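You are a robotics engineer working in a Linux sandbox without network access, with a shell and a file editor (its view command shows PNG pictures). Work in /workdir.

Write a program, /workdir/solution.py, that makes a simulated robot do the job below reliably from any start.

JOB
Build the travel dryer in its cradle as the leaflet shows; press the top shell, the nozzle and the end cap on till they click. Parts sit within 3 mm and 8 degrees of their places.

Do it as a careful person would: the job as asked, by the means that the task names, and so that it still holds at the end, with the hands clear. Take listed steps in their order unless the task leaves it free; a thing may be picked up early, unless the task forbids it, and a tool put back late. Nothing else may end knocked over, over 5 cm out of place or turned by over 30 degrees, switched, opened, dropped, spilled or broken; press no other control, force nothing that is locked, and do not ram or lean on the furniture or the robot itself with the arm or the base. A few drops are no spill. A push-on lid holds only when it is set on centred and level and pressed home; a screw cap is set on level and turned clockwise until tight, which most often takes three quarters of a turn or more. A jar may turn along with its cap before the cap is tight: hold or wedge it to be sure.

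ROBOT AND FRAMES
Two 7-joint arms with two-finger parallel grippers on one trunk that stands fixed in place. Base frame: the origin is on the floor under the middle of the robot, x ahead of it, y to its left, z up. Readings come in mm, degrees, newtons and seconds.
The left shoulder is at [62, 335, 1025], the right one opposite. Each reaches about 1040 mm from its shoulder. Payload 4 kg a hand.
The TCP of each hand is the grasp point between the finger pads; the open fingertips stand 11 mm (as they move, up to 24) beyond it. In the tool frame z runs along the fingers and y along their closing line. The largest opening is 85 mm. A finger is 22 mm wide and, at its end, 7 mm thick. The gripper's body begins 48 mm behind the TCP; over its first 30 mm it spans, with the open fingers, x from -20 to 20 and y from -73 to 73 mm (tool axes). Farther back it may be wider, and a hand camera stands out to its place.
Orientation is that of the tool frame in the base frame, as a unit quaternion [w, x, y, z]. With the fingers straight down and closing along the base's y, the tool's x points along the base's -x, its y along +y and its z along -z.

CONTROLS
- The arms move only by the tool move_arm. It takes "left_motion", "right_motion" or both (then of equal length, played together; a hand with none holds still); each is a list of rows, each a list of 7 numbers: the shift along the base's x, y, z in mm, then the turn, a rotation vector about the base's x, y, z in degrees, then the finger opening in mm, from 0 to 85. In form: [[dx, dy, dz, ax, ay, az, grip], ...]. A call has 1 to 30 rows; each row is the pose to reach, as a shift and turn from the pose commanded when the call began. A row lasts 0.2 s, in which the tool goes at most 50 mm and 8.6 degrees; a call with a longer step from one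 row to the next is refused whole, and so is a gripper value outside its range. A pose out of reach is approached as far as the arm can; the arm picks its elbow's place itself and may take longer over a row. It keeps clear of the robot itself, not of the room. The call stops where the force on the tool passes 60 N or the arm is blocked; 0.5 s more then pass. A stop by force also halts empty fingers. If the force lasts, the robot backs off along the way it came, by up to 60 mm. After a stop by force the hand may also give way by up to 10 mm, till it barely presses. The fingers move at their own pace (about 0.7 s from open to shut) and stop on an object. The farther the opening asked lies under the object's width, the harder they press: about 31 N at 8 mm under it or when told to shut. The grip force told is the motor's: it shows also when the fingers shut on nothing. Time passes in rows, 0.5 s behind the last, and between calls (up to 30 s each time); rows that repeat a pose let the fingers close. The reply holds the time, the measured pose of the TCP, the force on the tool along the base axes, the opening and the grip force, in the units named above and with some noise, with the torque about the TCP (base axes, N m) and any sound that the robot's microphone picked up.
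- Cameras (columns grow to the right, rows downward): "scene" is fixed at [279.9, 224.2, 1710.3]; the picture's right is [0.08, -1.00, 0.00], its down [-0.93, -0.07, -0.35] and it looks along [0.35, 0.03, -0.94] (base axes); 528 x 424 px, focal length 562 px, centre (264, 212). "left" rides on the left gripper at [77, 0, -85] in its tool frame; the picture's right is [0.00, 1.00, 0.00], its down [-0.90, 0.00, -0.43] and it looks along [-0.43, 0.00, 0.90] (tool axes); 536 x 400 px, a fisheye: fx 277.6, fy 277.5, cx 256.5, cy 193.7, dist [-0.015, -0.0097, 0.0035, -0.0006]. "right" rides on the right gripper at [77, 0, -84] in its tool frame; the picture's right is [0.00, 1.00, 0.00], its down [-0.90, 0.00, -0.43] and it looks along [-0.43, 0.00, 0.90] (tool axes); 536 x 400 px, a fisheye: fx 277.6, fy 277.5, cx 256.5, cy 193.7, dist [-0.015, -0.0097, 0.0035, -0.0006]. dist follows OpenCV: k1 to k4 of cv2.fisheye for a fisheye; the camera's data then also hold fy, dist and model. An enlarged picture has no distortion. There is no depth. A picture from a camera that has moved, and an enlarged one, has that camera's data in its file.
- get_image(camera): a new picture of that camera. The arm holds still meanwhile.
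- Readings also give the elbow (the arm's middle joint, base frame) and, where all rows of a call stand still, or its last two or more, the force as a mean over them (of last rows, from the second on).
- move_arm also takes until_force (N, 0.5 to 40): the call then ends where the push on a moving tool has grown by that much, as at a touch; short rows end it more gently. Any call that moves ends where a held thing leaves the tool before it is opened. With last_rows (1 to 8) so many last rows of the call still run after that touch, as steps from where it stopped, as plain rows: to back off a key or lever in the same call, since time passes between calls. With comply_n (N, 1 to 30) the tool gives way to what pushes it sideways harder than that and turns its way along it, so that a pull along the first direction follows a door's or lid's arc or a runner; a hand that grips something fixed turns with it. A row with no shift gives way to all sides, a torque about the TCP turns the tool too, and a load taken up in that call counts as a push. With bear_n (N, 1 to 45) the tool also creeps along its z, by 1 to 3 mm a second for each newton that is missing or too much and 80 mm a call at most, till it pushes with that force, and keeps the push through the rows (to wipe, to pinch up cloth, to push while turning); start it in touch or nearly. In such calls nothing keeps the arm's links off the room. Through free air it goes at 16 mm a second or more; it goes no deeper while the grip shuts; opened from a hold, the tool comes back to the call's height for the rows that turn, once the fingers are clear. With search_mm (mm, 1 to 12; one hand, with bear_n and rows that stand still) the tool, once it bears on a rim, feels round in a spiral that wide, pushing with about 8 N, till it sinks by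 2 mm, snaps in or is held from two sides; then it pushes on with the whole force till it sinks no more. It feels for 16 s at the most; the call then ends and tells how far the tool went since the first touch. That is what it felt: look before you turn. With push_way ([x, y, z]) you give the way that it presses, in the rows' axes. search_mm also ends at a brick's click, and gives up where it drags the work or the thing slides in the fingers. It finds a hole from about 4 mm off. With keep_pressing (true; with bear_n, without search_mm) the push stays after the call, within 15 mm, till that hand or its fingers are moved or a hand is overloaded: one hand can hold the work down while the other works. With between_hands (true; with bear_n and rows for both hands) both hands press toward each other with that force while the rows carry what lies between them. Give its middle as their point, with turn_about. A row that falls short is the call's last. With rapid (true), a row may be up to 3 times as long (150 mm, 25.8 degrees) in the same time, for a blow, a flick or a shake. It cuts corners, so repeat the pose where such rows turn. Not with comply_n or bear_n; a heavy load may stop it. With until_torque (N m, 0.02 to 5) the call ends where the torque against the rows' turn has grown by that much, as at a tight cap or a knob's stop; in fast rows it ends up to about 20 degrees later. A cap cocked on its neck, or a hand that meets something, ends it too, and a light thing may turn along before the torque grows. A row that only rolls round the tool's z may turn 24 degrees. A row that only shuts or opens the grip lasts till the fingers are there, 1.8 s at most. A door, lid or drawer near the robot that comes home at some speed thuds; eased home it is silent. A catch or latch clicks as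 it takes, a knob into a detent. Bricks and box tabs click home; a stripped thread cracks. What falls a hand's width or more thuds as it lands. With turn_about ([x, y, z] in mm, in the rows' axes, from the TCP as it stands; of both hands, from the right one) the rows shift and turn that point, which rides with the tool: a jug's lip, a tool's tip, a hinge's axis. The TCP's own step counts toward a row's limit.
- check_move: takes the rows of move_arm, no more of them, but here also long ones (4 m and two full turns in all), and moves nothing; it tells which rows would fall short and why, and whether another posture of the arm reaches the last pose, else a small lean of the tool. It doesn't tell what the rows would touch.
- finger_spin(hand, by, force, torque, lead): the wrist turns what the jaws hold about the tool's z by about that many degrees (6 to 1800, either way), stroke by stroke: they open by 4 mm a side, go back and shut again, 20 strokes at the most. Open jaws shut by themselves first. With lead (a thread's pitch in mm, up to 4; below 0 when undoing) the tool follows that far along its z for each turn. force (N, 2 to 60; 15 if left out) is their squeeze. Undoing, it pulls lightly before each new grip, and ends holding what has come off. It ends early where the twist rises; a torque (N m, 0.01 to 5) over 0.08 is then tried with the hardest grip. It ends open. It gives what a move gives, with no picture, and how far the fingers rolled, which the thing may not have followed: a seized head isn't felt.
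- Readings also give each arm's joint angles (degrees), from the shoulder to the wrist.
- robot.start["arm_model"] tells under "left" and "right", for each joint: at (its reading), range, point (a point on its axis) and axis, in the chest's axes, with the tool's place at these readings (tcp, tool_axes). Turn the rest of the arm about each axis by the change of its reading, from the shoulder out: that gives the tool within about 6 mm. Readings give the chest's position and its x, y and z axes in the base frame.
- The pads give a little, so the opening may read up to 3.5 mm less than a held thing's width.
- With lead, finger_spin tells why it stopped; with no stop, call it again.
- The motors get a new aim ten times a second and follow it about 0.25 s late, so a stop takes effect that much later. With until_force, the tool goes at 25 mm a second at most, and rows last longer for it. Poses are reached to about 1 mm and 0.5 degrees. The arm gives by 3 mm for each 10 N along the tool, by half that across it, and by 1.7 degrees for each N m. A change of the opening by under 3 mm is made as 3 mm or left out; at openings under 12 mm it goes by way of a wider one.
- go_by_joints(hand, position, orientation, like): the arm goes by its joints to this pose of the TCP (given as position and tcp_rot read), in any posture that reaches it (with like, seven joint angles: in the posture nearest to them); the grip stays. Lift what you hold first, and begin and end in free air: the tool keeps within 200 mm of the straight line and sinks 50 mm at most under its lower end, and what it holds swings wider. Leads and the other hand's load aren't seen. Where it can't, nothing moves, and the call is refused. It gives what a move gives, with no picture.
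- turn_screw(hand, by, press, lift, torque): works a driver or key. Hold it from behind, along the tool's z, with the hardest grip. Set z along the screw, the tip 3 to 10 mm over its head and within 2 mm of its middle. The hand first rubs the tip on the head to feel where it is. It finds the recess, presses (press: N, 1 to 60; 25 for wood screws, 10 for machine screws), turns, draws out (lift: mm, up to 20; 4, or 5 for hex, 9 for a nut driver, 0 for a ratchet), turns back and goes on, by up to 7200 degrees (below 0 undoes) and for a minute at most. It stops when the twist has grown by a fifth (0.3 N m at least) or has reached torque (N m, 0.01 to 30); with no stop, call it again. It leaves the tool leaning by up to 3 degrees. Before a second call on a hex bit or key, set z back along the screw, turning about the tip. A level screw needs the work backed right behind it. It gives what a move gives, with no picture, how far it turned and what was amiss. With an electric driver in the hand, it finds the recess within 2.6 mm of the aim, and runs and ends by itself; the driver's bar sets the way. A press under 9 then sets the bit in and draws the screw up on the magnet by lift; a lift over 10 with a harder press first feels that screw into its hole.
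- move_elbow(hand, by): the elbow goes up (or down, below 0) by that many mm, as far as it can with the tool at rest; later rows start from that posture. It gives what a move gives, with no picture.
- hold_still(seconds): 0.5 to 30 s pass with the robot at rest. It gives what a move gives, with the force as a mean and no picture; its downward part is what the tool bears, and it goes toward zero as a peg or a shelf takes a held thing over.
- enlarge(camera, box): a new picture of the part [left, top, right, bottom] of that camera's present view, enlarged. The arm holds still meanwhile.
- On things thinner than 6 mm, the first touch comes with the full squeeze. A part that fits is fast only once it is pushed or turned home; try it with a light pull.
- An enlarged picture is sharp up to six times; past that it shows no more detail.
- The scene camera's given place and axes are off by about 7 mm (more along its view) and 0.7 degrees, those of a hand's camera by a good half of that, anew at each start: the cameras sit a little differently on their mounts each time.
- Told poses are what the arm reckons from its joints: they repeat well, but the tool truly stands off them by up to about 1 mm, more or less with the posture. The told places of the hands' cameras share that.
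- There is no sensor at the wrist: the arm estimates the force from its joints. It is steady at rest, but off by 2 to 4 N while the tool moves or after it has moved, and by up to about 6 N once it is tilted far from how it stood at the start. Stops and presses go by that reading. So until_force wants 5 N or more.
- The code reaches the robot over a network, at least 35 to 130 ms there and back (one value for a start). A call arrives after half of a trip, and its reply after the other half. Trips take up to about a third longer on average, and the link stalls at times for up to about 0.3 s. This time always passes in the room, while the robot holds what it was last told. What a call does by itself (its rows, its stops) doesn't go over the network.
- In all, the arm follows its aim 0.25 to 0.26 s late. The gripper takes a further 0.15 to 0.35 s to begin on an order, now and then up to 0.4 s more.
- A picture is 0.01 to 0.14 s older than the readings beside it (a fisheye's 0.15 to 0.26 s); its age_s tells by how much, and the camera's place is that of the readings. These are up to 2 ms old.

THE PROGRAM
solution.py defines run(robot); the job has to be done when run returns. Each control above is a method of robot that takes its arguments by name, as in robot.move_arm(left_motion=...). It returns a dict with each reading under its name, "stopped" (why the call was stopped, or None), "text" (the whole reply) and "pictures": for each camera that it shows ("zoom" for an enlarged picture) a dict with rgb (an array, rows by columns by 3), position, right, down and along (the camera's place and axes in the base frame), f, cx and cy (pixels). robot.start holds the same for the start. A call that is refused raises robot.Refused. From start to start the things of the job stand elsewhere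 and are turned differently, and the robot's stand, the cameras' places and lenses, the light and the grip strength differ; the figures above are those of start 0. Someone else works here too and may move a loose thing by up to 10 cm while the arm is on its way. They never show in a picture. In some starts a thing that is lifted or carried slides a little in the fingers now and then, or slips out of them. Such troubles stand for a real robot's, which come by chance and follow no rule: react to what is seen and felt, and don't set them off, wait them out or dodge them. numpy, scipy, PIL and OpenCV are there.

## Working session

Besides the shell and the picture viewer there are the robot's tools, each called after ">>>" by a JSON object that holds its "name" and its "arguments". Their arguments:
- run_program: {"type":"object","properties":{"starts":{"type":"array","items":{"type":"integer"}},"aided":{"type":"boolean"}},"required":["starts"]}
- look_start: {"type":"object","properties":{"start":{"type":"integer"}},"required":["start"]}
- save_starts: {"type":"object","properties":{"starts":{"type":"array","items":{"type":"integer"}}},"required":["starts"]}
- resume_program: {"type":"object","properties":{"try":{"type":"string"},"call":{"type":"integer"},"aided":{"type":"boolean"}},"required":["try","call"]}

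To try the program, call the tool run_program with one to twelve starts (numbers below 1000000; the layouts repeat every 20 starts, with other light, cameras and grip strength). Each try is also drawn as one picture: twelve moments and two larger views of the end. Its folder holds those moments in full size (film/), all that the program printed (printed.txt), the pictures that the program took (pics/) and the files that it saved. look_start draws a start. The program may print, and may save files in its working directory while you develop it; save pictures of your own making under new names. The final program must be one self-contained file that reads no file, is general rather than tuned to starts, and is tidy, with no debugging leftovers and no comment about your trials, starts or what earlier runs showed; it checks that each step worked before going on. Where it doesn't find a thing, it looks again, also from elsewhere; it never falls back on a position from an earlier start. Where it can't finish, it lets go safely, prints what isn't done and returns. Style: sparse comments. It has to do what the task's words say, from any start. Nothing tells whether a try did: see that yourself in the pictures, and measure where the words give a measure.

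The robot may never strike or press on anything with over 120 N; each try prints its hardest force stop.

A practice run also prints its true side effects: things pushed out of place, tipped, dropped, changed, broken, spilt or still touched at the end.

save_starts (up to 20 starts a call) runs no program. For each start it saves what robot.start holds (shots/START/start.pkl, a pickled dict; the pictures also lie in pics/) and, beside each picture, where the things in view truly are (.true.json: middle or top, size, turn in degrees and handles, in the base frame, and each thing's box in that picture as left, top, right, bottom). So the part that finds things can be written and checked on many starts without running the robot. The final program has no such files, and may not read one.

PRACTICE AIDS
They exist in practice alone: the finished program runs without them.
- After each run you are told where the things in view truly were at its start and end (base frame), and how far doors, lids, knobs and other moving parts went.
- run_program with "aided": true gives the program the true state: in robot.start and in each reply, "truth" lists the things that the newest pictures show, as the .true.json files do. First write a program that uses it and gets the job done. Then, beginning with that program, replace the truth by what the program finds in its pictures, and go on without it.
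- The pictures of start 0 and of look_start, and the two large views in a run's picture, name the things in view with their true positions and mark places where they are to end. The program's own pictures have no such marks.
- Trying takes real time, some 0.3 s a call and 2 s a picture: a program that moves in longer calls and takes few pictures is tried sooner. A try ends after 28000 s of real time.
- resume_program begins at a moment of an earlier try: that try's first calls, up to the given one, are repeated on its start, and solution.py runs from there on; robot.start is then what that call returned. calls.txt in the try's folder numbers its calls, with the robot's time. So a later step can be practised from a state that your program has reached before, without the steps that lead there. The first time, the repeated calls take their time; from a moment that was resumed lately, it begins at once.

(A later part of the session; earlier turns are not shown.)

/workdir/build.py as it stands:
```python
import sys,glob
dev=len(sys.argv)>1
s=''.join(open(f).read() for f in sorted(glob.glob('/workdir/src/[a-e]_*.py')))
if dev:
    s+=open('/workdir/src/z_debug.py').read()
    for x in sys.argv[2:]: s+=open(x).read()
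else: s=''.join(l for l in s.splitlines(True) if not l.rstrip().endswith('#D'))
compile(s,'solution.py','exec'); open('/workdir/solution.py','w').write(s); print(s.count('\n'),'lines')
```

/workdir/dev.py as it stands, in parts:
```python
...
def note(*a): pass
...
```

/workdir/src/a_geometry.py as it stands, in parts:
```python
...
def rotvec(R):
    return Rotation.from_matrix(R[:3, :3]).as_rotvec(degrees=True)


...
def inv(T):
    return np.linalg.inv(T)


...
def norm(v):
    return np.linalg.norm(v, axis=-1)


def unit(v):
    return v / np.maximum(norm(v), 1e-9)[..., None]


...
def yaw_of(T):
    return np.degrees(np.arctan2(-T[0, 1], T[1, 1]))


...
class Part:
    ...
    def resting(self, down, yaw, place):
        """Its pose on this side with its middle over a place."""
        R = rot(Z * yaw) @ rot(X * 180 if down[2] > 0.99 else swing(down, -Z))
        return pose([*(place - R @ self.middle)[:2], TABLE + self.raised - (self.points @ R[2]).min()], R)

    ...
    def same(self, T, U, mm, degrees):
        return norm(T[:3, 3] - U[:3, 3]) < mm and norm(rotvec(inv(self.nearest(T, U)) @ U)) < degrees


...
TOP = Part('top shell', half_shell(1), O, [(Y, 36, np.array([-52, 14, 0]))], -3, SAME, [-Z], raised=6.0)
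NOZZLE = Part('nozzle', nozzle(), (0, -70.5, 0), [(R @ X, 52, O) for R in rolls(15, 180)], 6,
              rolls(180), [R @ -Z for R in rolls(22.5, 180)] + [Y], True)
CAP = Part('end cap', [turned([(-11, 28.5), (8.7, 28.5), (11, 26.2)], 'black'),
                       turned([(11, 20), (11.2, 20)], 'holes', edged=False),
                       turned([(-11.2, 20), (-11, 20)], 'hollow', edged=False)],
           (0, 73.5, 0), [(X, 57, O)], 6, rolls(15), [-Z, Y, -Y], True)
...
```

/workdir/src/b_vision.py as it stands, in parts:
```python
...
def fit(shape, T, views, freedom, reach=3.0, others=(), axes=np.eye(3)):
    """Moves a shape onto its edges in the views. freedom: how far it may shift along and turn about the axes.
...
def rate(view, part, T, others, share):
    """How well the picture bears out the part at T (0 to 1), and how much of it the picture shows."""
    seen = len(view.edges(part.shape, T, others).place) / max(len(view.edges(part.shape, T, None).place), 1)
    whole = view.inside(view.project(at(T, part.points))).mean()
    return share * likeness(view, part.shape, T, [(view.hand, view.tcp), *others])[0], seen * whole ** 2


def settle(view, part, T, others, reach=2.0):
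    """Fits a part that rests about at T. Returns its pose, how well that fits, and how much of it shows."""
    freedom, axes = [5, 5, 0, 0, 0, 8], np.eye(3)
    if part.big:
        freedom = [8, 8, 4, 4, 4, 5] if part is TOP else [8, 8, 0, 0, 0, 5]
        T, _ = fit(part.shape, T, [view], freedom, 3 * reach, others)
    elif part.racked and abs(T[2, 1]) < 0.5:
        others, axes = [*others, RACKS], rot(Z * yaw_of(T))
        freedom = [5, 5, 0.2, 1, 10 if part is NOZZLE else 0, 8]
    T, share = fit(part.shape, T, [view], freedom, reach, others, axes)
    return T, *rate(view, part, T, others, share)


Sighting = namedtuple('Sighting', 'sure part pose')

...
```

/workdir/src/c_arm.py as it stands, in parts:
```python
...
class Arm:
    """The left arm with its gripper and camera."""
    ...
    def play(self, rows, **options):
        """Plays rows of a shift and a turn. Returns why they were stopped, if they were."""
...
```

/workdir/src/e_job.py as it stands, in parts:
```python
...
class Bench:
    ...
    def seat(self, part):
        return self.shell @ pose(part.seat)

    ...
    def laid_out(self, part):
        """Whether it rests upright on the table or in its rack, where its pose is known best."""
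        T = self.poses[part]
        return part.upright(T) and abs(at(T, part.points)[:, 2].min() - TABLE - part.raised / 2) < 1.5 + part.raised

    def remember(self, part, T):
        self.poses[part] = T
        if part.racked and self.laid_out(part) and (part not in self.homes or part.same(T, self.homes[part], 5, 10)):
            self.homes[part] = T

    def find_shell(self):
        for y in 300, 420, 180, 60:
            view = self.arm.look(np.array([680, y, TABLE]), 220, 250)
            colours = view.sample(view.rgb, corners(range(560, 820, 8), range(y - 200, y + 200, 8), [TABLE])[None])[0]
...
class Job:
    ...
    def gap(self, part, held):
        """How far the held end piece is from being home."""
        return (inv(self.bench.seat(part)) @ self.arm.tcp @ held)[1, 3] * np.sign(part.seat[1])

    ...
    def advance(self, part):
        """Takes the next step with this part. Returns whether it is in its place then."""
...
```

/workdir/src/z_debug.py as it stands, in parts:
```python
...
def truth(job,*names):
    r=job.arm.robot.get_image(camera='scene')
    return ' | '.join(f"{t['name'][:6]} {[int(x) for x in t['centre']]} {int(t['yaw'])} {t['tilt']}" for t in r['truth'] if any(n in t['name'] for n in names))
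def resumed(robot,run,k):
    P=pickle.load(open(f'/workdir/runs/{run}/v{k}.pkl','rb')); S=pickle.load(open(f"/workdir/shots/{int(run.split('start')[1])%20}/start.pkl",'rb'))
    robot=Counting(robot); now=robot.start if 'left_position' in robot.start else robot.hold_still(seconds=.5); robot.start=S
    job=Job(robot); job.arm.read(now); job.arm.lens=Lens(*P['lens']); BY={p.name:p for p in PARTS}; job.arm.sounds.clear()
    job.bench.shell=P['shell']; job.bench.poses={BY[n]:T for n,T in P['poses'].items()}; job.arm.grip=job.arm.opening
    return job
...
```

>>> {"name": "resume_program", "arguments": {"try": "041_start5", "call": 295, "aided": true}}

```text
start 5: the program ran to its end; ended at 512 s after 103 calls; force stops 0; side effects: none; picture: runs/043_start5/film.png
truly, at the start (base frame, mm): heater middle [794.0, 542.0, 760.0], turned -171.0 degrees; fan motor middle [784.0, 610.0, 760.0], turned -96.0 degrees; mouth grille middle [682.0, 520.0, 761.0], turned 0.0 degrees; intake screen middle [682.0, 600.0, 764.0], turned 0.0 degrees; cold shot button middle [573.0, 418.0, 750.0], turned -72.0 degrees; switch block middle [604.0, 254.0, 750.0], turned 74.0 degrees; capacitor middle [590.0, 100.0, 750.0], turned 131.0 degrees; cord inlet middle [565.0, 197.0, 750.0], turned 96.0 degrees; top shell middle [734.0, 195.0, 763.0], turned -92.0 degrees; slim nozzle middle [596.0, 510.0, 766.0], turned 90.0 degrees; end cap middle [595.0, 611.0, 769.0], turned 180.0 degrees; new fan middle [668.0, 47.0, 752.0], turned -90.0 degrees; filter cap middle [728.0, -88.0, 884.0], turned -25.0 degrees; blow-dryer body middle [750.0, -42.0, 813.0], turned -25.0 degrees
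truly, at the end (base frame, mm): fan motor middle [743.0, 418.0, 786.0], turned -86.0 degrees; mouth grille middle [743.0, 340.0, 786.0], turned -11.0 degrees; intake screen middle [744.0, 446.0, 786.0], turned -168.0 degrees; cold shot button middle [700.0, 398.0, 785.0], turned -90.0 degrees; switch block middle [671.0, 399.0, 785.0], turned -90.0 degrees; top shell middle [689.0, 385.0, 803.0], turned -93.0 degrees; slim nozzle middle [717.0, 283.0, 759.0], turned 69.0 degrees; end cap middle [753.0, 503.0, 751.0], turned 56.0 degrees; bottom shell middle [690.0, 392.0, 771.0], turned -90.0 degrees; travel dryer leaflet middle [935.0, 395.0, 873.0], turned -90.0 degrees
```

```bash
cd /workdir; cut -c1-260 runs/043_*/log.txt
```

```text
0s c1 p0 nozzle take [597.7 524.9 780.7 -90.0 -0.22 0.79 0.00] put [742.9 322.0 800.1 -90.3 0.00 -0.00 0.00] 52 True
420s c5 p1 nozzle glance [0.95 0.57 0.55] T[596.4 524.8 765.7][1.1 -0.25 -0.32]
420s c6 p1 nozzle take [596.3 524.5 780.5 -90.3 1.1 -0.25 0.00] put [742.9 322.0 800.1 -90.3 0.00 -0.00 0.00] 52 True
428s c11 p1 nozzle grip 52.5 [-0.24 -0.37 -0.13]
428s c12 p2 nozzle in hand 0.92 [0.54 0.05 0.00]
434s c16 p3 nozzle slid -0.03 0.86
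438s c19 p3 nozzle enter 0 0 8.5 [2.1 -7.1 -1.4]
438s c20 p3 slide 7.0 [2.7 -8.6 -0.70]
439s c21 p3 slide 4.5 [1.9 -8.9 -0.90]
440s c22 p3 slide 3.5 [2.1 -11.1 -0.70]
441s c23 p3 eased 4.8 [1.8 -2.0 -0.40]
444s c26 p3 released slim n [743, 302, 783] 92 97 | end ca [595, 611, 769] 180 90 | bottom [690, 393, 771] -90 0
449s c30 p3 touch [5.4 -0.22 -0.67] [0.90 -3.1 -1.2] slim n [743, 302, 783] 92 97 | end ca [595, 611, 769] 180 90 | bottom [690, 393, 771] -90 0
449s c32 p3 push [0.30 -5.5 1.3] [1.0 -5.6 -1.4] [snap] slim n [743, 302, 783] 93 96 | end ca [595, 611, 769] 180 90 | bottom [690, 393, 771] -90 0
450s c33 p3 push [0.80 -4.7 1.2] [1.8 -7.9 -1.3] [snap] 
451s c34 p3 push [-0.20 -3.4 0.87] [3.1 -9.7 -1.3] [snap] 
452s c36 p3 push [-0.10 -2.5 1.1] [2.2 -11.3 -0.70] [snap] slim n [744, 305, 784] 91 98 | end ca [595, 611, 769] 180 90 | bottom [691, 394, 772] -89 1
453s c37 p3 push [0.30 -2.1 1.6] [3.2 -14.0 -0.40] [snap] 
453s c38 p3 push [0.30 -1.8 2.0] [3.8 -16.2 -0.10] [snap] 
454s c40 p3 push [0.40 -1.2 2.6] [3.4 -18.4 0.50] [snap] slim n [744, 306, 785] 91 98 | end ca [595, 611, 769] 180 90 | bottom [691, 394, 772] -89 1
455s c41 p3 push [1.1 1.3 3.2] [3.6 -19.3 0.70] [snap] 
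456s c42 p3 push [1.00 1.7 3.7] [3.8 -20.9 1.1] [snap] 
456s c44 p3 push [0.80 2.3 4.7] [3.8 -23.3 2.2] [snap] slim n [745, 309, 787] 78 96 | end ca [595, 611, 769] 180 90 | bottom [691, 396, 773] -87 2
457s c45 p3 push [1.1 2.9 5.0] [3.5 -26.1 2.0] [snap] 
458s c46 p3 push [1.4 3.4 5.2] [3.4 -29.0 2.5] [snap] 
459s c48 p3 push [1.5 3.7 5.9] [4.2 -31.3 2.5] [snap] slim n [746, 310, 787] 72 96 | end ca [595, 611, 769] 180 90 | bottom [691, 396, 773] -86 3
459s c49 p3 end slim n [746, 310, 787] 72 96 | end ca [595, 611, 769] 180 90 | bottom [691, 396, 774] -86 3
461s c51 p3 off slim n [745, 309, 784] 79 98 | end ca [595, 611, 769] 180 90 | bottom [690, 396, 773] -87 3
463s c54 p3 end cap take [596.6 610.0 782.2 88.5 -0.31 -0.12 0.00] put [743.6 466.0 799.0 89.7 0.00 -0.00 0.00] 57 True
470s c58 p4 end cap glance [0.86 0.74 0.52] T[594.3 610.4 768.0][-1.2 -0.12 -0.13]
470s c59 p4 end cap take [594.2 610.7 781.7 89.9 -1.2 -0.12 0.00] put [743.6 466.0 799.0 89.7 0.00 -0.00 0.00] 57 True
479s c64 p4 end cap grip 57.4 [0.19 0.67 -0.46]
479s c65 p5 end cap in hand 0.86 [0.65 -0.04 0.00]
482s c68 p6 end cap slid 7.2 0.57
486s c71 p6 end cap enter 0 0 4.5 [0.40 -1.6 -0.20]
487s c72 p6 slide 2.1 [0.40 -1.6 -0.20]
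488s c73 p6 slide 1.3 [2.1 1.2 -0.40]
488s c73 p6 eased 1.3 [2.1 1.2 -0.40]
490s c76 p6 released fan mo [743, 418, 786] -97 90 | slim n [737, 300, 782] 95 98 | end ca [753, 503, 751] 56 180 | bottom [690, 392, 771] -90 0
496s c80 p6 touch [-5.8 0.35 1.1] [-0.20 -1.1 -0.80] fan mo [743, 418, 786] -97 90 | slim n [737, 300, 782] 95 98 | end ca [753, 503, 751] 56 180 | bottom [690, 392, 771] -90 0
497s c82 p6 push [0.02 -9.0 -0.46] [-0.20 -0.40 -0.80] [snap] fan mo [743, 418, 786] -97 90 | slim n [737, 300, 782] 95 98 | end ca [753, 503, 751] 56 180 | bottom [690, 392, 771] -90 0
497s c83 p6 push [-0.18 -12.1 -0.56] [0.30 -0.20 -0.80] [snap] 
498s c84 p6 push [-0.08 -14.9 -0.26] [0.40 -0.30 -0.80] [snap] 
499s c86 p6 push [-0.08 -16.4 0.44] [0.00 2.1 -0.70] [snap] fan mo [743, 417, 786] 60 90 | slim n [737, 300, 782] 94 99 | end ca [753, 503, 751] 56 180 | bottom [690, 392, 771] -90 0
500s c87 p6 push [-0.18 -16.7 0.74] [1.2 5.2 -1.0] [snap] 
500s c88 p6 push [-0.28 -16.8 0.94] [2.3 8.5 -0.50] [snap] 
501s c90 p6 push [-0.18 -16.8 1.0] [1.6 10.7 -0.60] [snap] fan mo [743, 417, 786] 65 91 | slim n [737, 300, 782] 93 99 | end ca [753, 503, 751] 56 180 | bottom [690, 392, 771] -90 1
502s c91 p6 push [-0.28 -17.2 1.7] [1.8 13.6 0.40] [snap] 
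503s c92 p6   ! None : pop [743.5 462.7 806.5 89.8] 0.00 
503s c92 p6 push [-0.18 -29.7 0.34] [1.0 4.2 0.70] [snap pop] 
504s c94 p6 push [-0.28 -29.9 0.34] [1.4 6.7 0.50] [snap pop] fan mo [743, 417, 786] 47 90 | slim n [717, 283, 759] 69 121 | end ca [753, 503, 751] 56 180 | bottom [690, 392, 771] -90 0
504s c95 p6 push [-0.38 -30.1 0.44] [2.0 9.5 0.30] [snap pop] 
505s c96 p6 push [-0.28 -30.3 0.64] [2.9 12.4 0.10] [snap pop] 
506s c98 p6 push [-0.38 -30.5 0.74] [2.6 15.9 0.00] [snap pop] fan mo [743, 417, 786] 51 90 | slim n [717, 283, 759] 69 121 | end ca [753, 503, 751] 56 180 | bottom [690, 392, 771] -90 0
507s c99 p6 push [-0.38 -30.6 0.84] [1.8 18.1 -0.10] [snap pop] 
507s c100 p6 end fan mo [743, 417, 786] 54 90 | slim n [717, 283, 759] 69 121 | end ca [753, 503, 751] 56 180 | bottom [690, 392, 771] -90 0
511s c102 p6 off fan mo [743, 418, 786] -86 90 | slim n [717, 283, 759] 69 121 | end ca [753, 503, 751] 56 180 | bottom [690, 392, 771] -90 0
```

```bash
cd /workdir && for d in runs/041_* runs/040_*; do grep -E "nozzle push" $d/log.txt | awk -v d=$d '{print d, $0}' | grep -B1 -m1 "snap snap\]" | cut -c10-130 | sed 's/ p[0-9]* nozzle push//'; done; cat > x3.py <<'E'

def T_(job): return truth(job,'fan m','nozzle','bottom','end cap')
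_read=Arm.read
def read(self,reply): _read(self,reply); self.torque=np.array(reply['left_wrist_torque'])
Arm.read=read
def shove(job,part,held,way):
    arm=job.arm; before=arm.clicks
    note('start',job.gap(part,held),arm.force,arm.torque)
    for f in 10,14,17,20,23,26:
        arm.play([np.zeros(6)]*10,bear_n=f,push_way=[float(x) for x in way],comply_n=2)
        note('bear',f,job.gap(part,held),(inv(job.bench.seat(part))@arm.tcp@held)[:3,3],arm.force,arm.torque,rotvec(inv(job.bench.seat(part)) @ arm.tcp @ held),arm.sounds,T_(job))
        if arm.clicks>before: return True
    return False
def run(robot):
    job=resumed(robot,'041_start5',52); job.arm.sounds.append('snap'); job.arm.grip=0
    job.bench.poses[TOP]=job.bench.seat(TOP); job.bench.homes={p:job.bench.poses[p] for p in (NOZZLE,CAP)}
    job.bench.spots=lambda part:[]
    job.shove=lambda part,held,way:shove(job,part,held,way)
    job.advance(NOZZLE); job.advance(CAP)
E
python3 build.py dev x3.py
```

```text
start19 442s c343 -0.78 [6.7 -14.8 2.5] [-1.3 -0.49 2.5] [snap]
start19 442s c344 -4.8 [7.9 -14.9 3.4] [-1.4 -0.73 2.8] [snap snap]
start21 376s c269 0.55 [7.9 -16.2 -1.1] [-1.3 -0.97 2.8] [snap]
start21 377s c270 -4.2 [6.7 -14.2 -2.5] [-1.1 -1.1 3.0] [snap snap]
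start22 430s c351 -0.16 [8.1 -14.6 1.1] [-1.1 -0.81 2.3] [snap]
start22 430s c352 -3.3 [7.9 -14.1 0.80] [-0.97 -0.81 2.5] [snap snap]
start24 503s c337 -1.2 [7.3 -17.1 1.5] [-1.1 -0.81 2.5] [snap]
start24 503s c338 -1.9 [8.3 -19.1 1.4] [-1.3 -0.97 2.2] [snap snap]
start26 397s c306 -1.3 [8.7 -15.2 0.20] [-1.5 -0.89 2.9] [snap]
start26 397s c307 -4.4 [9.3 -16.3 1.0] [-1.5 -1.1 2.8] [snap snap]
start27 384s c286 0.03 [8.8 -15.4 0.30] [-1.2 -0.89 2.8] [snap]
start27 385s c287 -4.5 [10.3 -15.0 2.0] [-0.73 -1.1 3.0] [snap snap]
start28 385s c289 0.60 [6.7 -16.3 1.2] [-1.1 -0.73 2.4] [snap]
start28 386s c290 -3.3 [7.5 -13.8 1.9] [-1.1 -1.1 2.7] [snap snap]
start3 443s c295 0.44 [7.3 -13.5 2.3] [-1.2 -0.73 1.7] [snap]
start3 444s c296 -3.5 [8.3 -13.0 2.9] [-1.1 -0.65 2.4] [snap snap]
start34 371s c286 0.73 [9.8 -15.9 0.50] [-0.97 -0.97 1.6] [snap]
start34 372s c287 -3.5 [8.3 -13.8 0.40] [-1.1 -0.73 2.3] [snap snap]
start5 545s c435 -1.1 [7.1 -16.7 -0.80] [-1.2 -0.89 3.0] [snap]
start5 546s c436 -4.8 [6.3 -17.2 0.10] [-1.2 -0.89 3.0] [snap snap]
start0 405s c292 0.60 [5.5 -12.8 -1.1] [-0.81 -0.48 2.3] [snap]
start0 406s c293 -2.4 [6.4 -13.5 -1.4] [-0.73 -0.73 2.5] [snap snap]
1623 lines
```

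>>> {"name": "resume_program", "arguments": {"try": "041_start5", "call": 295, "aided": true}}

```text
start 5: the program crashed; ended at 516 s after 89 calls; force stops 0; side effects: td nozzle is still touched; picture: runs/044_start5/film.png
truly, at the start (base frame, mm): heater middle [794.0, 542.0, 760.0], turned -171.0 degrees; fan motor middle [784.0, 610.0, 760.0], turned -96.0 degrees; mouth grille middle [682.0, 520.0, 761.0], turned 0.0 degrees; intake screen middle [682.0, 600.0, 764.0], turned 0.0 degrees; cold shot button middle [573.0, 418.0, 750.0], turned -72.0 degrees; switch block middle [604.0, 254.0, 750.0], turned 74.0 degrees; capacitor middle [590.0, 100.0, 750.0], turned 131.0 degrees; cord inlet middle [565.0, 197.0, 750.0], turned 96.0 degrees; top shell middle [734.0, 195.0, 763.0], turned -92.0 degrees; slim nozzle middle [596.0, 510.0, 766.0], turned 90.0 degrees; end cap middle [595.0, 611.0, 769.0], turned 180.0 degrees; new fan middle [668.0, 47.0, 752.0], turned -90.0 degrees; filter cap middle [728.0, -88.0, 884.0], turned -25.0 degrees; blow-dryer body middle [750.0, -42.0, 813.0], turned -25.0 degrees
truly, at the end (base frame, mm): heater middle [743.0, 372.0, 786.0], turned 86.0 degrees; mouth grille middle [743.0, 341.0, 785.0], turned 26.0 degrees; cold shot button middle [700.0, 401.0, 785.0], turned -90.0 degrees; switch block middle [671.0, 401.0, 785.0], turned -90.0 degrees; top shell middle [690.0, 393.0, 801.0], turned -90.0 degrees; slim nozzle middle [743.0, 283.0, 785.0], turned -158.0 degrees; end cap middle [595.0, 611.0, 769.0], turned 180.0 degrees; bottom shell middle [690.0, 393.0, 771.0], turned -90.0 degrees; travel dryer leaflet middle [935.0, 395.0, 873.0], turned -90.0 degrees; new fan middle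 [668.0, 47.0, 752.0], turned -90.0 degrees; blow-dryer body middle [750.0, -42.0, 813.0], turned -25.0 degrees; filter cap middle [728.0, -88.0, 884.0], turned -25.0 degrees; dryer repair leaflet middle [935.0, -88.0, 873.0], turned -90.0 degrees
Traceback (most recent call last):
  File "solution.py", line 1623, in run
    job.advance(NOZZLE); job.advance(CAP)
    ~~~~~~~~~~~^^^^^^^^
  File "solution.py", line 1510, in advance
    self.push_on(part, held)
    ~~~~~~~~~~~~^^^^^^^^^^^^
  File "solution.py", line 1448, in push_on
    raise Mishap('it does not click onto the barrel')
<run_path>.Mishap: it does not click onto the barrel
```

```bash
cd /workdir; grep -E "start|bear|pull|enter|slid|PRINT" runs/044_*/log.txt | cut -c1-260
```

```text
434s c16 p3 nozzle slid -0.12 0.84
438s c19 p3 nozzle enter 0 0 8.6 [1.7 -6.4 -2.0]
438s c19 p3 start 8.6 [1.7 -6.4 -2.0] [0.05 0.06 0.09]
440s c21 p3 bear 10 4.1 [1.5 -4.1 1.1] [1.8 -8.1 -1.4] [0.07 -0.08 0.00] [-0.16 -0.32 -0.39] [snap] slim n [744, 303, 787] -153 89 | end ca [595, 611, 769] 180 90 | bottom [691, 394, 771] -89 0
443s c23 p3 bear 14 1.8 [2.6 -1.8 2.4] [-1.0 -13.0 0.50] [0.02 -0.13 -0.07] [-0.81 -0.16 -0.39] [snap] slim n [746, 305, 789] -144 88 | end ca [595, 611, 769] 180 90 | bottom [691, 394, 772] -89 1
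445s c25 p3 bear 17 -2.4 [4.5 2.4 4.6] [0.90 -15.7 1.0] [0.03 -0.15 0.09] [-0.89 -0.41 -0.39] [snap] slim n [747, 309, 791] -139 88 | end ca [595, 611, 769] 180 90 | bottom [692, 395, 773] -88 2
448s c27 p3 bear 20 -3.8 [5.2 3.8 5.5] [1.3 -20.0 0.00] [-0.02 -0.16 0.25] [-1.4 -0.73 0.25] [snap] slim n [748, 311, 792] -128 88 | end ca [595, 611, 769] 180 90 | bottom [692, 395, 773] -87 2
451s c29 p3 bear 23 -4.4 [5.9 4.4 6.5] [2.5 -22.6 -0.40] [-0.03 -0.12 0.26] [-2.0 -0.90 0.74] [snap] slim n [749, 312, 793] -119 87 | end ca [595, 611, 769] 180 90 | bottom [693, 396, 774] -87 3
453s c31 p3 bear 26 -5.1 [6.3 5.1 7.0] [0.10 -26.0 -0.30] [-0.12 -0.19 0.45] [-2.3 -0.98 0.90] [snap] slim n [750, 312, 794] -117 87 | end ca [595, 611, 769] 180 90 | bottom [693, 396, 774] -86 3
456s c34 p3 nozzle pull -1.6 [-1.9 1.1 -0.90] [snap]
457s c35 p3 nozzle pull -1.1 [-3.2 2.5 -0.20] [snap]
458s c36 p3 nozzle pull 1.3 [-4.3 3.5 -0.20] [snap]
458s c37 p3 nozzle pull 3.1 [-6.5 5.2 0.50] [snap]
459s c38 p3 nozzle pull 12.2 [-2.5 0.00 -0.70] [snap]
460s c39 p3 nozzle pull 15.8 [-0.70 -0.50 -0.50] [snap]
461s c40 p3 nozzle pull 18.8 [-0.20 0.40 0.10] [snap]
464s c43 p3 nozzle enter 0 1.3 8.3 [1.7 -6.5 -0.70]
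464s c43 p3 start 8.3 [1.7 -6.5 -0.70] [0.17 0.09 0.09]
467s c45 p3 bear 10 3.5 [1.8 -3.5 2.2] [2.2 -9.2 0.10] [0.08 0.19 0.05] [-0.57 -0.24 -0.07] [snap] slim n [745, 303, 788] -149 89 | end ca [595, 611, 769] 180 90 | bottom [691, 394, 771] -89 1
470s c47 p3 bear 14 0.25 [3.6 -0.25 4.5] [1.6 -12.9 1.4] [0.04 0.11 -0.02] [-1.1 -0.49 -0.56] [snap] slim n [747, 307, 791] -135 88 | end ca [595, 611, 769] 180 90 | bottom [691, 395, 773] -88 1
472s c49 p3 bear 17 -1.7 [4.3 1.7 5.3] [0.40 -15.8 2.0] [0.00 0.04 -0.10] [-1.3 -0.65 -1.0] [snap] slim n [747, 309, 792] -132 88 | end ca [595, 611, 769] 180 90 | bottom [692, 395, 773] -87 2
475s c51 p3 bear 20 -3.9 [5.5 3.9 6.0] [1.1 -19.9 0.90] [-0.09 0.06 0.02] [-1.9 -0.81 0.09] [snap] slim n [748, 311, 793] -122 87 | end ca [595, 611, 769] 180 90 | bottom [692, 396, 773] -87 2
478s c53 p3 bear 23 -4.5 [5.7 4.5 6.6] [0.60 -22.8 1.3] [-0.10 0.10 0.12] [-2.2 -1.1 0.58] [snap] slim n [749, 311, 793] -116 87 | end ca [595, 611, 769] 180 90 | bottom [692, 396, 774] -86 2
480s c55 p3 bear 26 -5.0 [6.0 5.0 6.9] [0.20 -25.7 1.3] [-0.11 0.10 0.20] [-2.7 -1.1 0.90] [snap] slim n [749, 312, 794] -111 86 | end ca [595, 611, 769] 180 90 | bottom [692, 396, 774] -86 3
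484s c58 p3 nozzle pull -2.2 [-4.6 1.0 0.10] [snap]
484s c59 p3 nozzle pull -0.86 [-3.9 2.4 -0.60] [snap]
485s c60 p3 nozzle pull 0.61 [-6.2 4.9 0.70] [snap]
486s c61 p3 nozzle pull 3.2 [-5.7 5.3 -0.30] [snap]
487s c62 p3 nozzle pull 12.5 [-1.1 -0.70 -1.2] [snap]
487s c63 p3 nozzle pull 15.1 [-0.50 -0.20 -0.90] [snap]
488s c64 p3 nozzle pull 18.5 [0.00 -0.20 -0.70] [snap]
492s c67 p3 nozzle enter 0 -1.3 8.5 [0.50 -7.3 0.30]
492s c67 p3 start 8.5 [0.50 -7.3 0.30] [0.10 -0.13 -0.05]
494s c69 p3 bear 10 7.6 [0.79 -7.6 -0.29] [1.6 -9.9 -0.40] [0.08 -0.07 -0.01] [-0.32 -0.32 -0.39] [snap] slim n [744, 299, 786] -154 89 | end ca [595, 611, 769] 180 90 | bottom [690, 393, 771] -90 0
497s c71 p3 bear 14 3.1 [1.6 -3.1 1.0] [1.9 -13.5 0.30] [0.00 0.01 0.01] [-0.57 -0.41 -0.56] [snap] slim n [744, 304, 787] -148 89 | end ca [595, 611, 769] 180 90 | bottom [691, 394, 771] -89 1
500s c73 p3 bear 17 0.67 [3.3 -0.67 3.4] [2.5 -15.9 1.3] [-0.08 -0.09 -0.06] [-0.81 -0.65 -0.72] [snap] slim n [746, 306, 790] -142 88 | end ca [595, 611, 769] 180 90 | bottom [692, 394, 772] -88 2
502s c75 p3 bear 20 -3.4 [5.2 3.4 5.2] [1.7 -19.4 1.4] [-0.05 -0.18 0.16] [-1.4 -0.57 0.42] [snap] slim n [748, 310, 792] -132 88 | end ca [595, 611, 769] 180 90 | bottom [692, 395, 773] -87 2
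505s c77 p3 bear 23 -4.4 [5.9 4.4 6.3] [0.30 -22.6 0.80] [-0.13 -0.24 0.29] [-2.0 -0.90 0.90] [snap] slim n [749, 311, 793] -121 87 | end ca [595, 611, 769] 180 90 | bottom [693, 396, 774] -87 2
507s c79 p3 bear 26 -5.2 [6.6 5.2 6.8] [-0.30 -25.7 0.60] [-0.23 -0.20 0.40] [-2.3 -0.98 1.2] [snap] slim n [750, 312, 794] -117 87 | end ca [595, 611, 769] 180 90 | bottom [693, 396, 774] -86 3
510s c82 p3 nozzle pull -1.1 [-1.7 1.7 -0.10] [snap]
511s c83 p3 nozzle pull -0.03 [-2.6 2.4 -0.40] [snap]
512s c84 p3 nozzle pull 2.2 [-4.9 3.4 -0.40] [snap]
512s c85 p3 nozzle pull 3.9 [-6.2 5.2 0.60] [snap]
513s c86 p3 nozzle pull 5.9 [-5.8 3.1 -0.50] [snap]
514s c87 p3 nozzle pull 15.4 [-0.20 -1.3 -1.0] [snap]
515s c88 p3 nozzle pull 18.8 [-0.70 -0.90 -1.2] [snap]
```

```bash
cd /workdir && cat > x3.py <<'E'

def T_(job): return truth(job,'nozzle','bottom')
_read=Arm.read
def read(self,reply): _read(self,reply); self.torque=np.array(reply['left_wrist_torque'])
Arm.read=read
def shove(job,part,held,way):
    arm=job.arm; before=arm.clicks; most=20 if part is NOZZLE else 25
    for step in range(20):
        push=-arm.force@way
        lever=(arm.tcp@held)[:3,3]-arm.tcp[:3,3]
        tq=arm.torque-np.cross(lever,arm.force)/1000
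        tq-=way*(tq@way)
        turn=3*tq*(norm(tq)>0.1)
        note(part,'push',job.gap(part,held),(inv(job.bench.seat(part))@arm.tcp@held)[[0,2],3],arm.force,tq,rotvec(inv(job.bench.seat(part)) @ arm.tcp @ held),arm.sounds,T_(job) if step%3==2 else '')
        if arm.clicks>before: return True
        arm.play([np.r_[way*3.5*(push<most),turn]])
    return False
def run(robot):
    job=resumed(robot,'041_start5',52); job.arm.sounds.append('snap'); job.arm.grip=0
    job.bench.poses[TOP]=job.bench.seat(TOP); job.bench.homes={p:job.bench.poses[p] for p in (NOZZLE,CAP)}
    job.bench.spots=lambda part:[]
    def sh(part,held,way):
        if not shove(job,part,held,way): raise KeyError
        return True
    job.shove=sh
    with suppress(KeyError): job.advance(NOZZLE); job.advance(CAP)
E
python3 build.py dev x3.py
```

```text
1630 lines
```

>>> {"name": "resume_program", "arguments": {"try": "041_start5", "call": 295, "aided": true}}

```text
start 5: the program ran to its end; ended at 453 s after 45 calls; force stops 0; side effects: td lower is still touched; td upper is still touched; td nozzle is still touched; picture: runs/045_start5/film.png
truly, at the start (base frame, mm): heater middle [794.0, 542.0, 760.0], turned -171.0 degrees; fan motor middle [784.0, 610.0, 760.0], turned -96.0 degrees; mouth grille middle [682.0, 520.0, 761.0], turned 0.0 degrees; intake screen middle [682.0, 600.0, 764.0], turned 0.0 degrees; cold shot button middle [573.0, 418.0, 750.0], turned -72.0 degrees; switch block middle [604.0, 254.0, 750.0], turned 74.0 degrees; capacitor middle [590.0, 100.0, 750.0], turned 131.0 degrees; cord inlet middle [565.0, 197.0, 750.0], turned 96.0 degrees; top shell middle [734.0, 195.0, 763.0], turned -92.0 degrees; slim nozzle middle [596.0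, 510.0, 766.0], turned 90.0 degrees; end cap middle [595.0, 611.0, 769.0], turned 180.0 degrees; new fan middle [668.0, 47.0, 752.0], turned -90.0 degrees; filter cap middle [728.0, -88.0, 884.0], turned -25.0 degrees; blow-dryer body middle [750.0, -42.0, 813.0], turned -25.0 degrees
truly, at the end (base frame, mm): heater middle [744.0, 377.0, 790.0], turned 36.0 degrees; mouth grille middle [746.0, 346.0, 789.0], turned 30.0 degrees; cold shot button middle [699.0, 404.0, 788.0], turned -87.0 degrees; switch block middle [671.0, 402.0, 787.0], turned -86.0 degrees; top shell middle [689.0, 395.0, 804.0], turned -87.0 degrees; slim nozzle middle [748.0, 311.0, 787.0], turned 133.0 degrees; end cap middle [595.0, 611.0, 769.0], turned 180.0 degrees; bottom shell middle [690.0, 396.0, 773.0], turned -87.0 degrees; travel dryer leaflet middle [935.0, 395.0, 873.0], turned -90.0 degrees; new fan middle [668.0, 47.0, 752.0], turned -90.0 degrees; blow-dryer body middle [750.0, -42.0, 813.0], turned -25.0 degrees; filter cap middle [728.0, -88.0, 884.0], turned -25.0 degrees
```

```bash
cd /workdir; grep -E "glance|push|pull|enter|slid|PRINT" runs/045_*/log.txt | cut -c1-260
```

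```text
420s c5 p1 nozzle glance [0.95 0.57 0.54] T[596.2 524.5 765.7][1.1 -2.1 -0.50]
434s c16 p3 nozzle slid -0.79 0.83
438s c19 p3 nozzle enter 0 0 8.2 [2.3 -6.7 -1.8]
438s c19 p3 nozzle push 8.2 [1.3 0.91] [2.3 -6.7 -1.8] [0.32 -0.00 0.02] [-0.32 -0.00 -0.07] [snap] 
438s c20 p3 nozzle push 6.9 [1.4 1.5] [4.2 -8.3 -1.6] [0.23 -0.00 0.00] [0.49 -0.16 -0.07] [snap] 
439s c22 p3 nozzle push 3.3 [1.9 1.4] [4.1 -8.6 -1.4] [0.17 -0.00 -0.07] [1.2 -0.24 -0.23] [snap] slim n [745, 304, 788] 163 92 | bottom [691, 394, 772] -89 1
440s c23 p3 nozzle push 2.2 [2.5 1.6] [5.1 -11.0 -1.1] [0.16 -0.00 -0.07] [1.6 -0.32 -0.39] [snap] 
441s c24 p3 nozzle push 0.66 [3.3 2.5] [5.5 -12.9 -0.40] [0.16 -0.00 -0.01] [2.0 -0.72 -0.72] [snap] 
442s c26 p3 nozzle push -0.58 [3.4 3.4] [7.8 -15.2 -0.90] [0.25 -0.00 -0.05] [2.2 -0.56 -0.72] [snap] slim n [746, 307, 789] 151 93 | bottom [691, 395, 773] -88 2
442s c27 p3 nozzle push -2.0 [3.8 3.2] [7.9 -17.7 -0.70] [0.23 -0.00 0.11] [2.8 -0.72 -0.88] [snap] 
443s c28 p3 nozzle push -2.6 [3.9 3.0] [6.6 -20.1 -0.20] [0.24 -0.00 0.26] [3.3 -0.56 -0.48] [snap] 
444s c30 p3 nozzle push -3.4 [4.5 3.1] [8.6 -19.6 -0.70] [0.19 -0.00 0.24] [4.1 -0.72 0.42] [snap] slim n [747, 310, 789] 138 95 | bottom [691, 395, 773] -87 2
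445s c31 p3 nozzle push -3.6 [4.6 3.2] [8.9 -23.0 -1.0] [0.20 -0.00 0.28] [4.2 -0.80 0.66] [snap] 
446s c32 p3 nozzle push -4.0 [4.9 2.8] [8.8 -22.5 -1.7] [0.09 -0.00 0.00] [4.5 -0.80 1.2] [snap] 
446s c34 p3 nozzle push -4.1 [4.9 3.1] [8.8 -22.8 -1.7] [0.14 -0.00 0.07] [4.6 -0.88 1.5] [snap] slim n [748, 311, 788] 135 95 | bottom [691, 396, 773] -87 2
447s c35 p3 nozzle push -4.2 [5.0 2.8] [8.4 -22.6 -2.2] [0.04 -0.00 -0.02] [4.8 -0.88 1.6] [snap] 
448s c36 p3 nozzle push -4.2 [4.8 2.8] [8.3 -22.6 -2.3] [0.07 -0.00 0.03] [4.8 -0.72 1.7] [snap] 
449s c38 p3 nozzle push -4.4 [4.7 2.8] [8.1 -22.5 -2.2] [0.07 -0.00 0.05] [4.9 -0.72 1.8] [snap] slim n [748, 311, 788] 134 95 | bottom [691, 396, 773] -87 2
450s c39 p3 nozzle push -4.4 [4.7 2.8] [7.9 -22.5 -2.2] [0.09 -0.00 0.07] [4.9 -0.72 1.8] [snap] 
450s c40 p3 nozzle push -4.6 [4.4 2.4] [7.8 -22.3 -2.3] [-0.07 0.00 0.17] [5.3 -0.72 1.8] [snap] 
451s c42 p3 nozzle push -4.7 [4.4 2.5] [7.8 -21.6 -1.8] [0.10 -0.00 -0.05] [5.2 -0.80 2.1] [snap] slim n [748, 311, 788] 133 96 | bottom [691, 396, 774] -86 3
452s c43 p3 nozzle push -4.8 [4.3 2.4] [7.6 -21.5 -2.1] [0.08 -0.00 0.03] [5.2 -0.80 2.2] [snap] 
453s c44 p3 nozzle push -4.7 [4.2 2.4] [7.5 -21.6 -2.0] [0.10 -0.00 0.05] [5.2 -0.80 2.3] [snap] 
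```

```bash
cd /workdir && python3 - <<'E'
p='src/b_vision.py'; s=open(p).read()
old=s[s.index("    T, share = fit(part.shape, T, [view], freedom, reach, others, axes)\n    return T, *rate"):s.index("Sighting = namedtuple")]
new='''    T, share = fit(part.shape, T, [view], freedom, reach, others, axes)
    return T, *rate(view, part, T, others, share)


'''
s=s.replace("""        freedom = [5, 5, 0.2, 1, 10 if part is NOZZLE else 0, 8]
""","""        freedom = [5, 5, 0.2, 1, 10 if part is NOZZLE else 0, 8]
""")
open(p,'w').write(s)
p='src/e_job.py'; s=open(p).read()
s=s.replace("""        self.poses[part] = T
        if part.racked and self.laid_out(part) and (part not in self.homes or part.same(T, self.homes[part], 5, 10)):
            self.homes[part] = T
""","""        self.poses[part] = T
        if part.racked and self.laid_out(part) and (part not in self.homes or part.same(T, self.homes[part], 5, 10)):
            self.homes[part] = level = part.resting(-Z, yaw_of(T), O)
            level[:2, 3] = T[:2, 3]
            if part.same(T, level, 2, 4):
                self.poses[part] = level
""")
open(p,'w').write(s)
E
cat > x3.py <<'E'

def T_(job): return truth(job,'nozzle','bottom')
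def shove(job,part,held,way):
    arm=job.arm; before=arm.clicks; most=18 if part is NOZZLE else 25; seat=job.bench.seat(part)
    off=np.array(OFF if part is NOZZLE else [0,0,0.]); full=0
    for step in range(24):
        push=-arm.force@way
        now=inv(seat)@arm.tcp@held; dx,_,dz=now[:3,3]
        note(part,'push',job.gap(part,held),[dx,dz],arm.force,rotvec(now),off,arm.sounds,T_(job) if step%4==3 else '')
        if arm.clicks>before: return True
        if push>most or full:
            full+=1; off=off-unit(off)*0.6
        aim=np.array([-0.15*dz,-0.5*dz,0.55*dx])*(part is NOZZLE)+off-X*(part is CAP)
        arm.play([np.r_[way*3.5*(push<most),seat[:3,:3]@np.clip(aim-rotvec(now),-2,2)]])
    return False
def run(robot):
    job=resumed(robot,'041_start5',52); job.arm.sounds.append('snap'); job.arm.grip=0
    job.bench.poses[TOP]=job.bench.seat(TOP); job.bench.homes={p:job.bench.poses[p] for p in (NOZZLE,CAP)}
    job.bench.spots=lambda part:[]
    def sh(part,held,way):
        if not shove(job,part,held,way): raise KeyError
        return True
    job.shove=sh
    with suppress(KeyError): job.advance(NOZZLE)
OFF=[0,6.,0]
E
python3 build.py dev x3.py
```

```text
1632 lines
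```

>>> {"name": "resume_program", "arguments": {"try": "041_start5", "call": 295, "aided": true}}

```text
start 5: the program ran to its end; ended at 457 s after 49 calls; force stops 0; side effects: td lower is still touched; td upper is still touched; td nozzle is still touched; picture: runs/046_start5/film.png
truly, at the start (base frame, mm): heater middle [794.0, 542.0, 760.0], turned -171.0 degrees; fan motor middle [784.0, 610.0, 760.0], turned -96.0 degrees; mouth grille middle [682.0, 520.0, 761.0], turned 0.0 degrees; intake screen middle [682.0, 600.0, 764.0], turned 0.0 degrees; cold shot button middle [573.0, 418.0, 750.0], turned -72.0 degrees; switch block middle [604.0, 254.0, 750.0], turned 74.0 degrees; capacitor middle [590.0, 100.0, 750.0], turned 131.0 degrees; cord inlet middle [565.0, 197.0, 750.0], turned 96.0 degrees; top shell middle [734.0, 195.0, 763.0], turned -92.0 degrees; slim nozzle middle [596.0, 510.0, 766.0], turned 90.0 degrees; end cap middle [595.0, 611.0, 769.0], turned 180.0 degrees; new fan middle [668.0, 47.0, 752.0], turned -90.0 degrees; filter cap middle [728.0, -88.0, 884.0], turned -25.0 degrees; blow-dryer body middle [750.0, -42.0, 813.0], turned -25.0 degrees
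truly, at the end (base frame, mm): heater middle [744.0, 377.0, 789.0], turned 45.0 degrees; mouth grille middle [746.0, 345.0, 788.0], turned 42.0 degrees; cold shot button middle [699.0, 404.0, 788.0], turned -87.0 degrees; switch block middle [671.0, 402.0, 787.0], turned -86.0 degrees; top shell middle [689.0, 395.0, 803.0], turned -87.0 degrees; slim nozzle middle [747.0, 310.0, 788.0], turned 17.0 degrees; end cap middle [595.0, 611.0, 769.0], turned 180.0 degrees; bottom shell middle [690.0, 396.0, 773.0], turned -87.0 degrees; travel dryer leaflet middle [935.0, 395.0, 873.0], turned -90.0 degrees; new fan middle [668.0, 47.0, 752.0], turned -90.0 degrees; blow-dryer body middle [750.0, -42.0, 813.0], turned -25.0 degrees; filter cap middle [728.0, -88.0, 884.0], turned -25.0 degrees
```

```bash
cd /workdir; grep -E "take|push|pull|enter|slid|PRINT" runs/046_*/log.txt | cut -c1-200; sed -i 's/^OFF=.*/OFF=[-5.,0,0]/' x3.py; python3 build.py dev x3.py
```

```text
0s c1 p0 nozzle take [597.7 524.9 780.7 -90.0 -0.22 0.79 0.00] put [742.9 322.0 800.1 -90.3 0.00 -0.00 0.00] 52 True
420s c6 p1 nozzle take [596.4 524.8 780.8 -90.3 0.00 -0.00 0.00] put [742.9 322.0 800.1 -90.3 0.00 -0.00 0.00] 52 True
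434s c16 p3 nozzle slid 0.65 0.90
438s c19 p3 nozzle enter 0 0 8.5 [0.60 -7.5 -0.10]
438s c19 p3 nozzle push 8.5 [0.68 0.01] [0.60 -7.5 -0.10] [-0.41 0.08 -0.23] [0.00 6.0 0.00] [snap] 
439s c20 p3 nozzle push 4.7 [1.1 0.61] [1.2 -7.1 -0.30] [-0.08 1.7 0.42] [0.00 6.0 0.00] [snap] 
440s c21 p3 nozzle push 3.9 [0.91 1.0] [3.8 -9.6 -0.50] [-0.25 3.5 0.33] [0.00 6.0 0.00] [snap] 
440s c23 p3 nozzle push 2.7 [1.8 1.6] [4.2 -11.3 0.10] [-0.34 5.3 0.82] [0.00 6.0 0.00] [snap] slim n [745, 304, 787] 173 91 | bottom [691, 394, 771] -89 1
441s c24 p3 nozzle push 2.3 [1.9 1.7] [6.5 -14.8 -0.60] [-0.50 5.4 0.74] [0.00 6.0 0.00] [snap] 
442s c25 p3 nozzle push 1.0 [2.5 2.3] [7.2 -16.9 0.00] [-0.58 5.1 0.82] [0.00 6.0 0.00] [snap] 
443s c26 p3 nozzle push -2.0 [3.3 3.1] [8.0 -17.5 1.1] [-0.17 4.9 1.8] [0.00 6.0 0.00] [snap] 
443s c28 p3 nozzle push -2.6 [3.3 4.2] [9.4 -20.4 -0.30] [-0.74 4.3 1.8] [0.00 6.0 0.00] [snap] slim n [747, 309, 789] 178 90 | bottom [691, 395, 773] -88 2
444s c29 p3 nozzle push -2.7 [3.3 4.1] [9.8 -19.8 0.40] [-0.66 3.6 2.0] [0.00 5.4 0.00] [snap] 
445s c30 p3 nozzle push -2.8 [3.2 4.0] [8.0 -19.1 0.00] [-0.57 3.0 2.0] [0.00 4.8 0.00] [snap] 
446s c31 p3 nozzle push -2.5 [3.1 4.3] [7.9 -18.5 1.6] [-0.65 2.1 1.7] [0.00 4.2 0.00] [snap] 
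446s c33 p3 nozzle push -2.7 [3.2 4.2] [7.8 -18.9 2.2] [-0.49 2.1 1.9] [0.00 3.6 0.00] [snap] slim n [747, 310, 789] 163 91 | bottom [691, 395, 773] -87 2
447s c34 p3 nozzle push -2.8 [3.1 5.3] [7.3 -19.0 3.3] [-0.49 1.1 1.7] [0.00 3.0 0.00] [snap] 
448s c35 p3 nozzle push -2.9 [3.0 5.4] [6.1 -17.7 3.3] [-0.89 -0.57 1.7] [0.00 2.4 0.00] [snap] 
449s c36 p3 nozzle push -3.1 [3.1 5.3] [6.3 -21.2 3.2] [-1.1 -0.73 1.7] [0.00 1.8 0.00] [snap] 
450s c38 p3 nozzle push -3.2 [3.1 5.7] [7.7 -21.1 3.9] [-0.89 -1.4 1.7] [0.00 1.2 0.00] [snap] slim n [746, 310, 791] 3 90 | bottom [690, 395, 774] -87 3
450s c39 p3 nozzle push -3.2 [3.1 5.8] [6.9 -21.6 4.0] [-0.81 -2.4 1.5] [0.00 0.60 0.00] [snap] 
451s c40 p3 nozzle push -3.4 [3.3 5.2] [4.5 -21.3 4.2] [-0.64 -2.6 1.5] [0.00 0.00 0.00] [snap] 
452s c41 p3 nozzle push -3.6 [3.5 5.1] [5.4 -20.3 3.0] [-0.89 -2.7 1.9] [0.00 -0.00 0.00] [snap] 
453s c43 p3 nozzle push -3.5 [3.4 4.6] [4.8 -20.9 2.3] [-0.81 -2.6 2.0] [0.00 0.60 0.00] [snap] slim n [747, 311, 790] 6 90 | bottom [690, 396, 773] -87 3
454s c44 p3 nozzle push -3.5 [3.5 4.4] [5.1 -21.5 2.1] [-0.89 -2.5 2.0] [0.00 -0.00 0.00] [snap] 
454s c45 p3 nozzle push -3.4 [3.4 3.5] [4.7 -21.5 1.6] [-0.48 -2.1 2.0] [0.00 0.60 0.00] [snap] 
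455s c46 p3 nozzle push -3.4 [3.4 3.4] [3.7 -21.6 1.3] [-0.89 -1.7 2.0] [0.00 -0.00 0.00] [snap] 
456s c48 p3 nozzle push -3.3 [3.4 3.0] [3.9 -21.3 1.5] [-0.32 -1.1 1.9] [0.00 0.60 0.00] [snap] slim n [747, 310, 788] 28 91 | bottom [690, 396, 773] -87 3
1632 lines
```

>>> {"name": "resume_program", "arguments": {"try": "041_start5", "call": 295, "aided": true}}

```text
start 5: the program ran to its end; ended at 454 s after 40 calls; force stops 0; side effects: none; picture: runs/047_start5/film.png
truly, at the start (base frame, mm): heater middle [794.0, 542.0, 760.0], turned -171.0 degrees; fan motor middle [784.0, 610.0, 760.0], turned -96.0 degrees; mouth grille middle [682.0, 520.0, 761.0], turned 0.0 degrees; intake screen middle [682.0, 600.0, 764.0], turned 0.0 degrees; cold shot button middle [573.0, 418.0, 750.0], turned -72.0 degrees; switch block middle [604.0, 254.0, 750.0], turned 74.0 degrees; capacitor middle [590.0, 100.0, 750.0], turned 131.0 degrees; cord inlet middle [565.0, 197.0, 750.0], turned 96.0 degrees; top shell middle [734.0, 195.0, 763.0], turned -92.0 degrees; slim nozzle middle [596.0, 510.0, 766.0], turned 90.0 degrees; end cap middle [595.0, 611.0, 769.0], turned 180.0 degrees; new fan middle [668.0, 47.0, 752.0], turned -90.0 degrees; filter cap middle [728.0, -88.0, 884.0], turned -25.0 degrees; blow-dryer body middle [750.0, -42.0, 813.0], turned -25.0 degrees
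truly, at the end (base frame, mm): heater middle [744.0, 372.0, 786.0], turned 93.0 degrees; mouth grille middle [743.0, 340.0, 785.0], turned 33.0 degrees; cold shot button middle [700.0, 401.0, 785.0], turned -90.0 degrees; switch block middle [671.0, 401.0, 785.0], turned -90.0 degrees; top shell middle [690.0, 393.0, 801.0], turned -90.0 degrees; slim nozzle middle [743.0, 306.0, 785.0], turned -54.0 degrees; end cap middle [595.0, 611.0, 769.0], turned 180.0 degrees; bottom shell middle [690.0, 393.0, 771.0], turned -90.0 degrees; travel dryer leaflet middle [935.0, 395.0, 873.0], turned -90.0 degrees; new fan middle [668.0, 47.0, 752.0], turned -90.0 degrees; blow-dryer body middle [750.0, -42.0, 813.0], turned -25.0 degrees; filter cap middle [728.0, -88.0, 884.0], turned -25.0 degrees
```

```bash
cd /workdir; grep -E "push|pull|enter|slid|PRINT" runs/047_*/log.txt | cut -c1-200
```

```text
434s c16 p3 nozzle slid 0.19 0.86
438s c19 p3 nozzle enter 0 0 8.8 [-0.30 -6.5 0.20]
438s c19 p3 nozzle push 8.8 [0.61 0.00] [-0.30 -6.5 0.20] [-0.24 0.40 -0.39] [-5.0 0.00 0.00] [snap] 
439s c20 p3 nozzle push 5.4 [0.71 0.13] [0.30 -6.8 0.10] [-2.3 -0.41 0.74] [-5.0 0.00 0.00] [snap] 
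440s c21 p3 nozzle push 4.6 [0.85 0.69] [0.80 -8.8 -0.50] [-4.6 -0.25 0.17] [-5.0 0.00 0.00] [snap] 
441s c23 p3 nozzle push 4.3 [1.1 0.90] [1.5 -12.1 -0.10] [-5.1 -0.25 0.25] [-5.0 0.00 0.00] [snap] slim n [744, 303, 788] -82 85 | bottom [691, 393, 771] -90 0
441s c24 p3 nozzle push 3.0 [1.8 1.6] [1.5 -13.8 0.10] [-5.3 -0.42 0.25] [-5.0 0.00 0.00] [snap] 
442s c25 p3 nozzle push 2.0 [2.2 2.2] [2.2 -16.6 -0.10] [-5.6 -0.74 1.3] [-5.0 0.00 0.00] [snap] 
443s c26 p3 nozzle push -1.5 [2.7 3.1] [3.9 -17.8 0.90] [-5.0 -1.1 1.3] [-5.0 0.00 0.00] [snap] 
444s c28 p3 nozzle push -2.1 [3.7 4.2] [3.3 -19.9 2.9] [-5.7 -1.6 1.6] [-5.0 0.00 0.00] [snap] slim n [747, 309, 791] -69 85 | bottom [692, 394, 772] -88 2
445s c29 p3 nozzle push -3.0 [4.3 4.3] [5.9 -19.2 1.6] [-5.3 -2.0 2.0] [-4.4 0.00 0.00] [snap] 
445s c30 p3 nozzle push -3.3 [4.4 4.2] [5.1 -19.7 1.5] [-4.5 -2.3 2.3] [-3.8 0.00 0.00] [snap] 
446s c31 p3 nozzle push -3.4 [4.4 4.0] [4.1 -20.0 1.6] [-4.0 -2.4 2.3] [-3.2 0.00 0.00] [snap] 
447s c33 p3 nozzle push -3.5 [4.4 3.9] [4.4 -19.3 1.2] [-3.2 -2.2 2.4] [-2.6 0.00 0.00] [snap] slim n [748, 311, 790] -43 87 | bottom [691, 395, 773] -87 2
448s c34 p3 nozzle push -3.5 [4.4 3.6] [4.0 -19.0 0.90] [-2.4 -2.1 2.5] [-2.0 0.00 0.00] [snap] 
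448s c35 p3 nozzle push -3.5 [4.4 3.5] [3.7 -19.0 0.60] [-2.2 -1.9 2.5] [-1.4 0.00 0.00] [snap] 
449s c36 p3 nozzle push -3.6 [4.3 3.3] [4.3 -18.9 -0.20] [-1.5 -1.8 2.4] [-0.80 0.00 0.00] [snap snap] 
```

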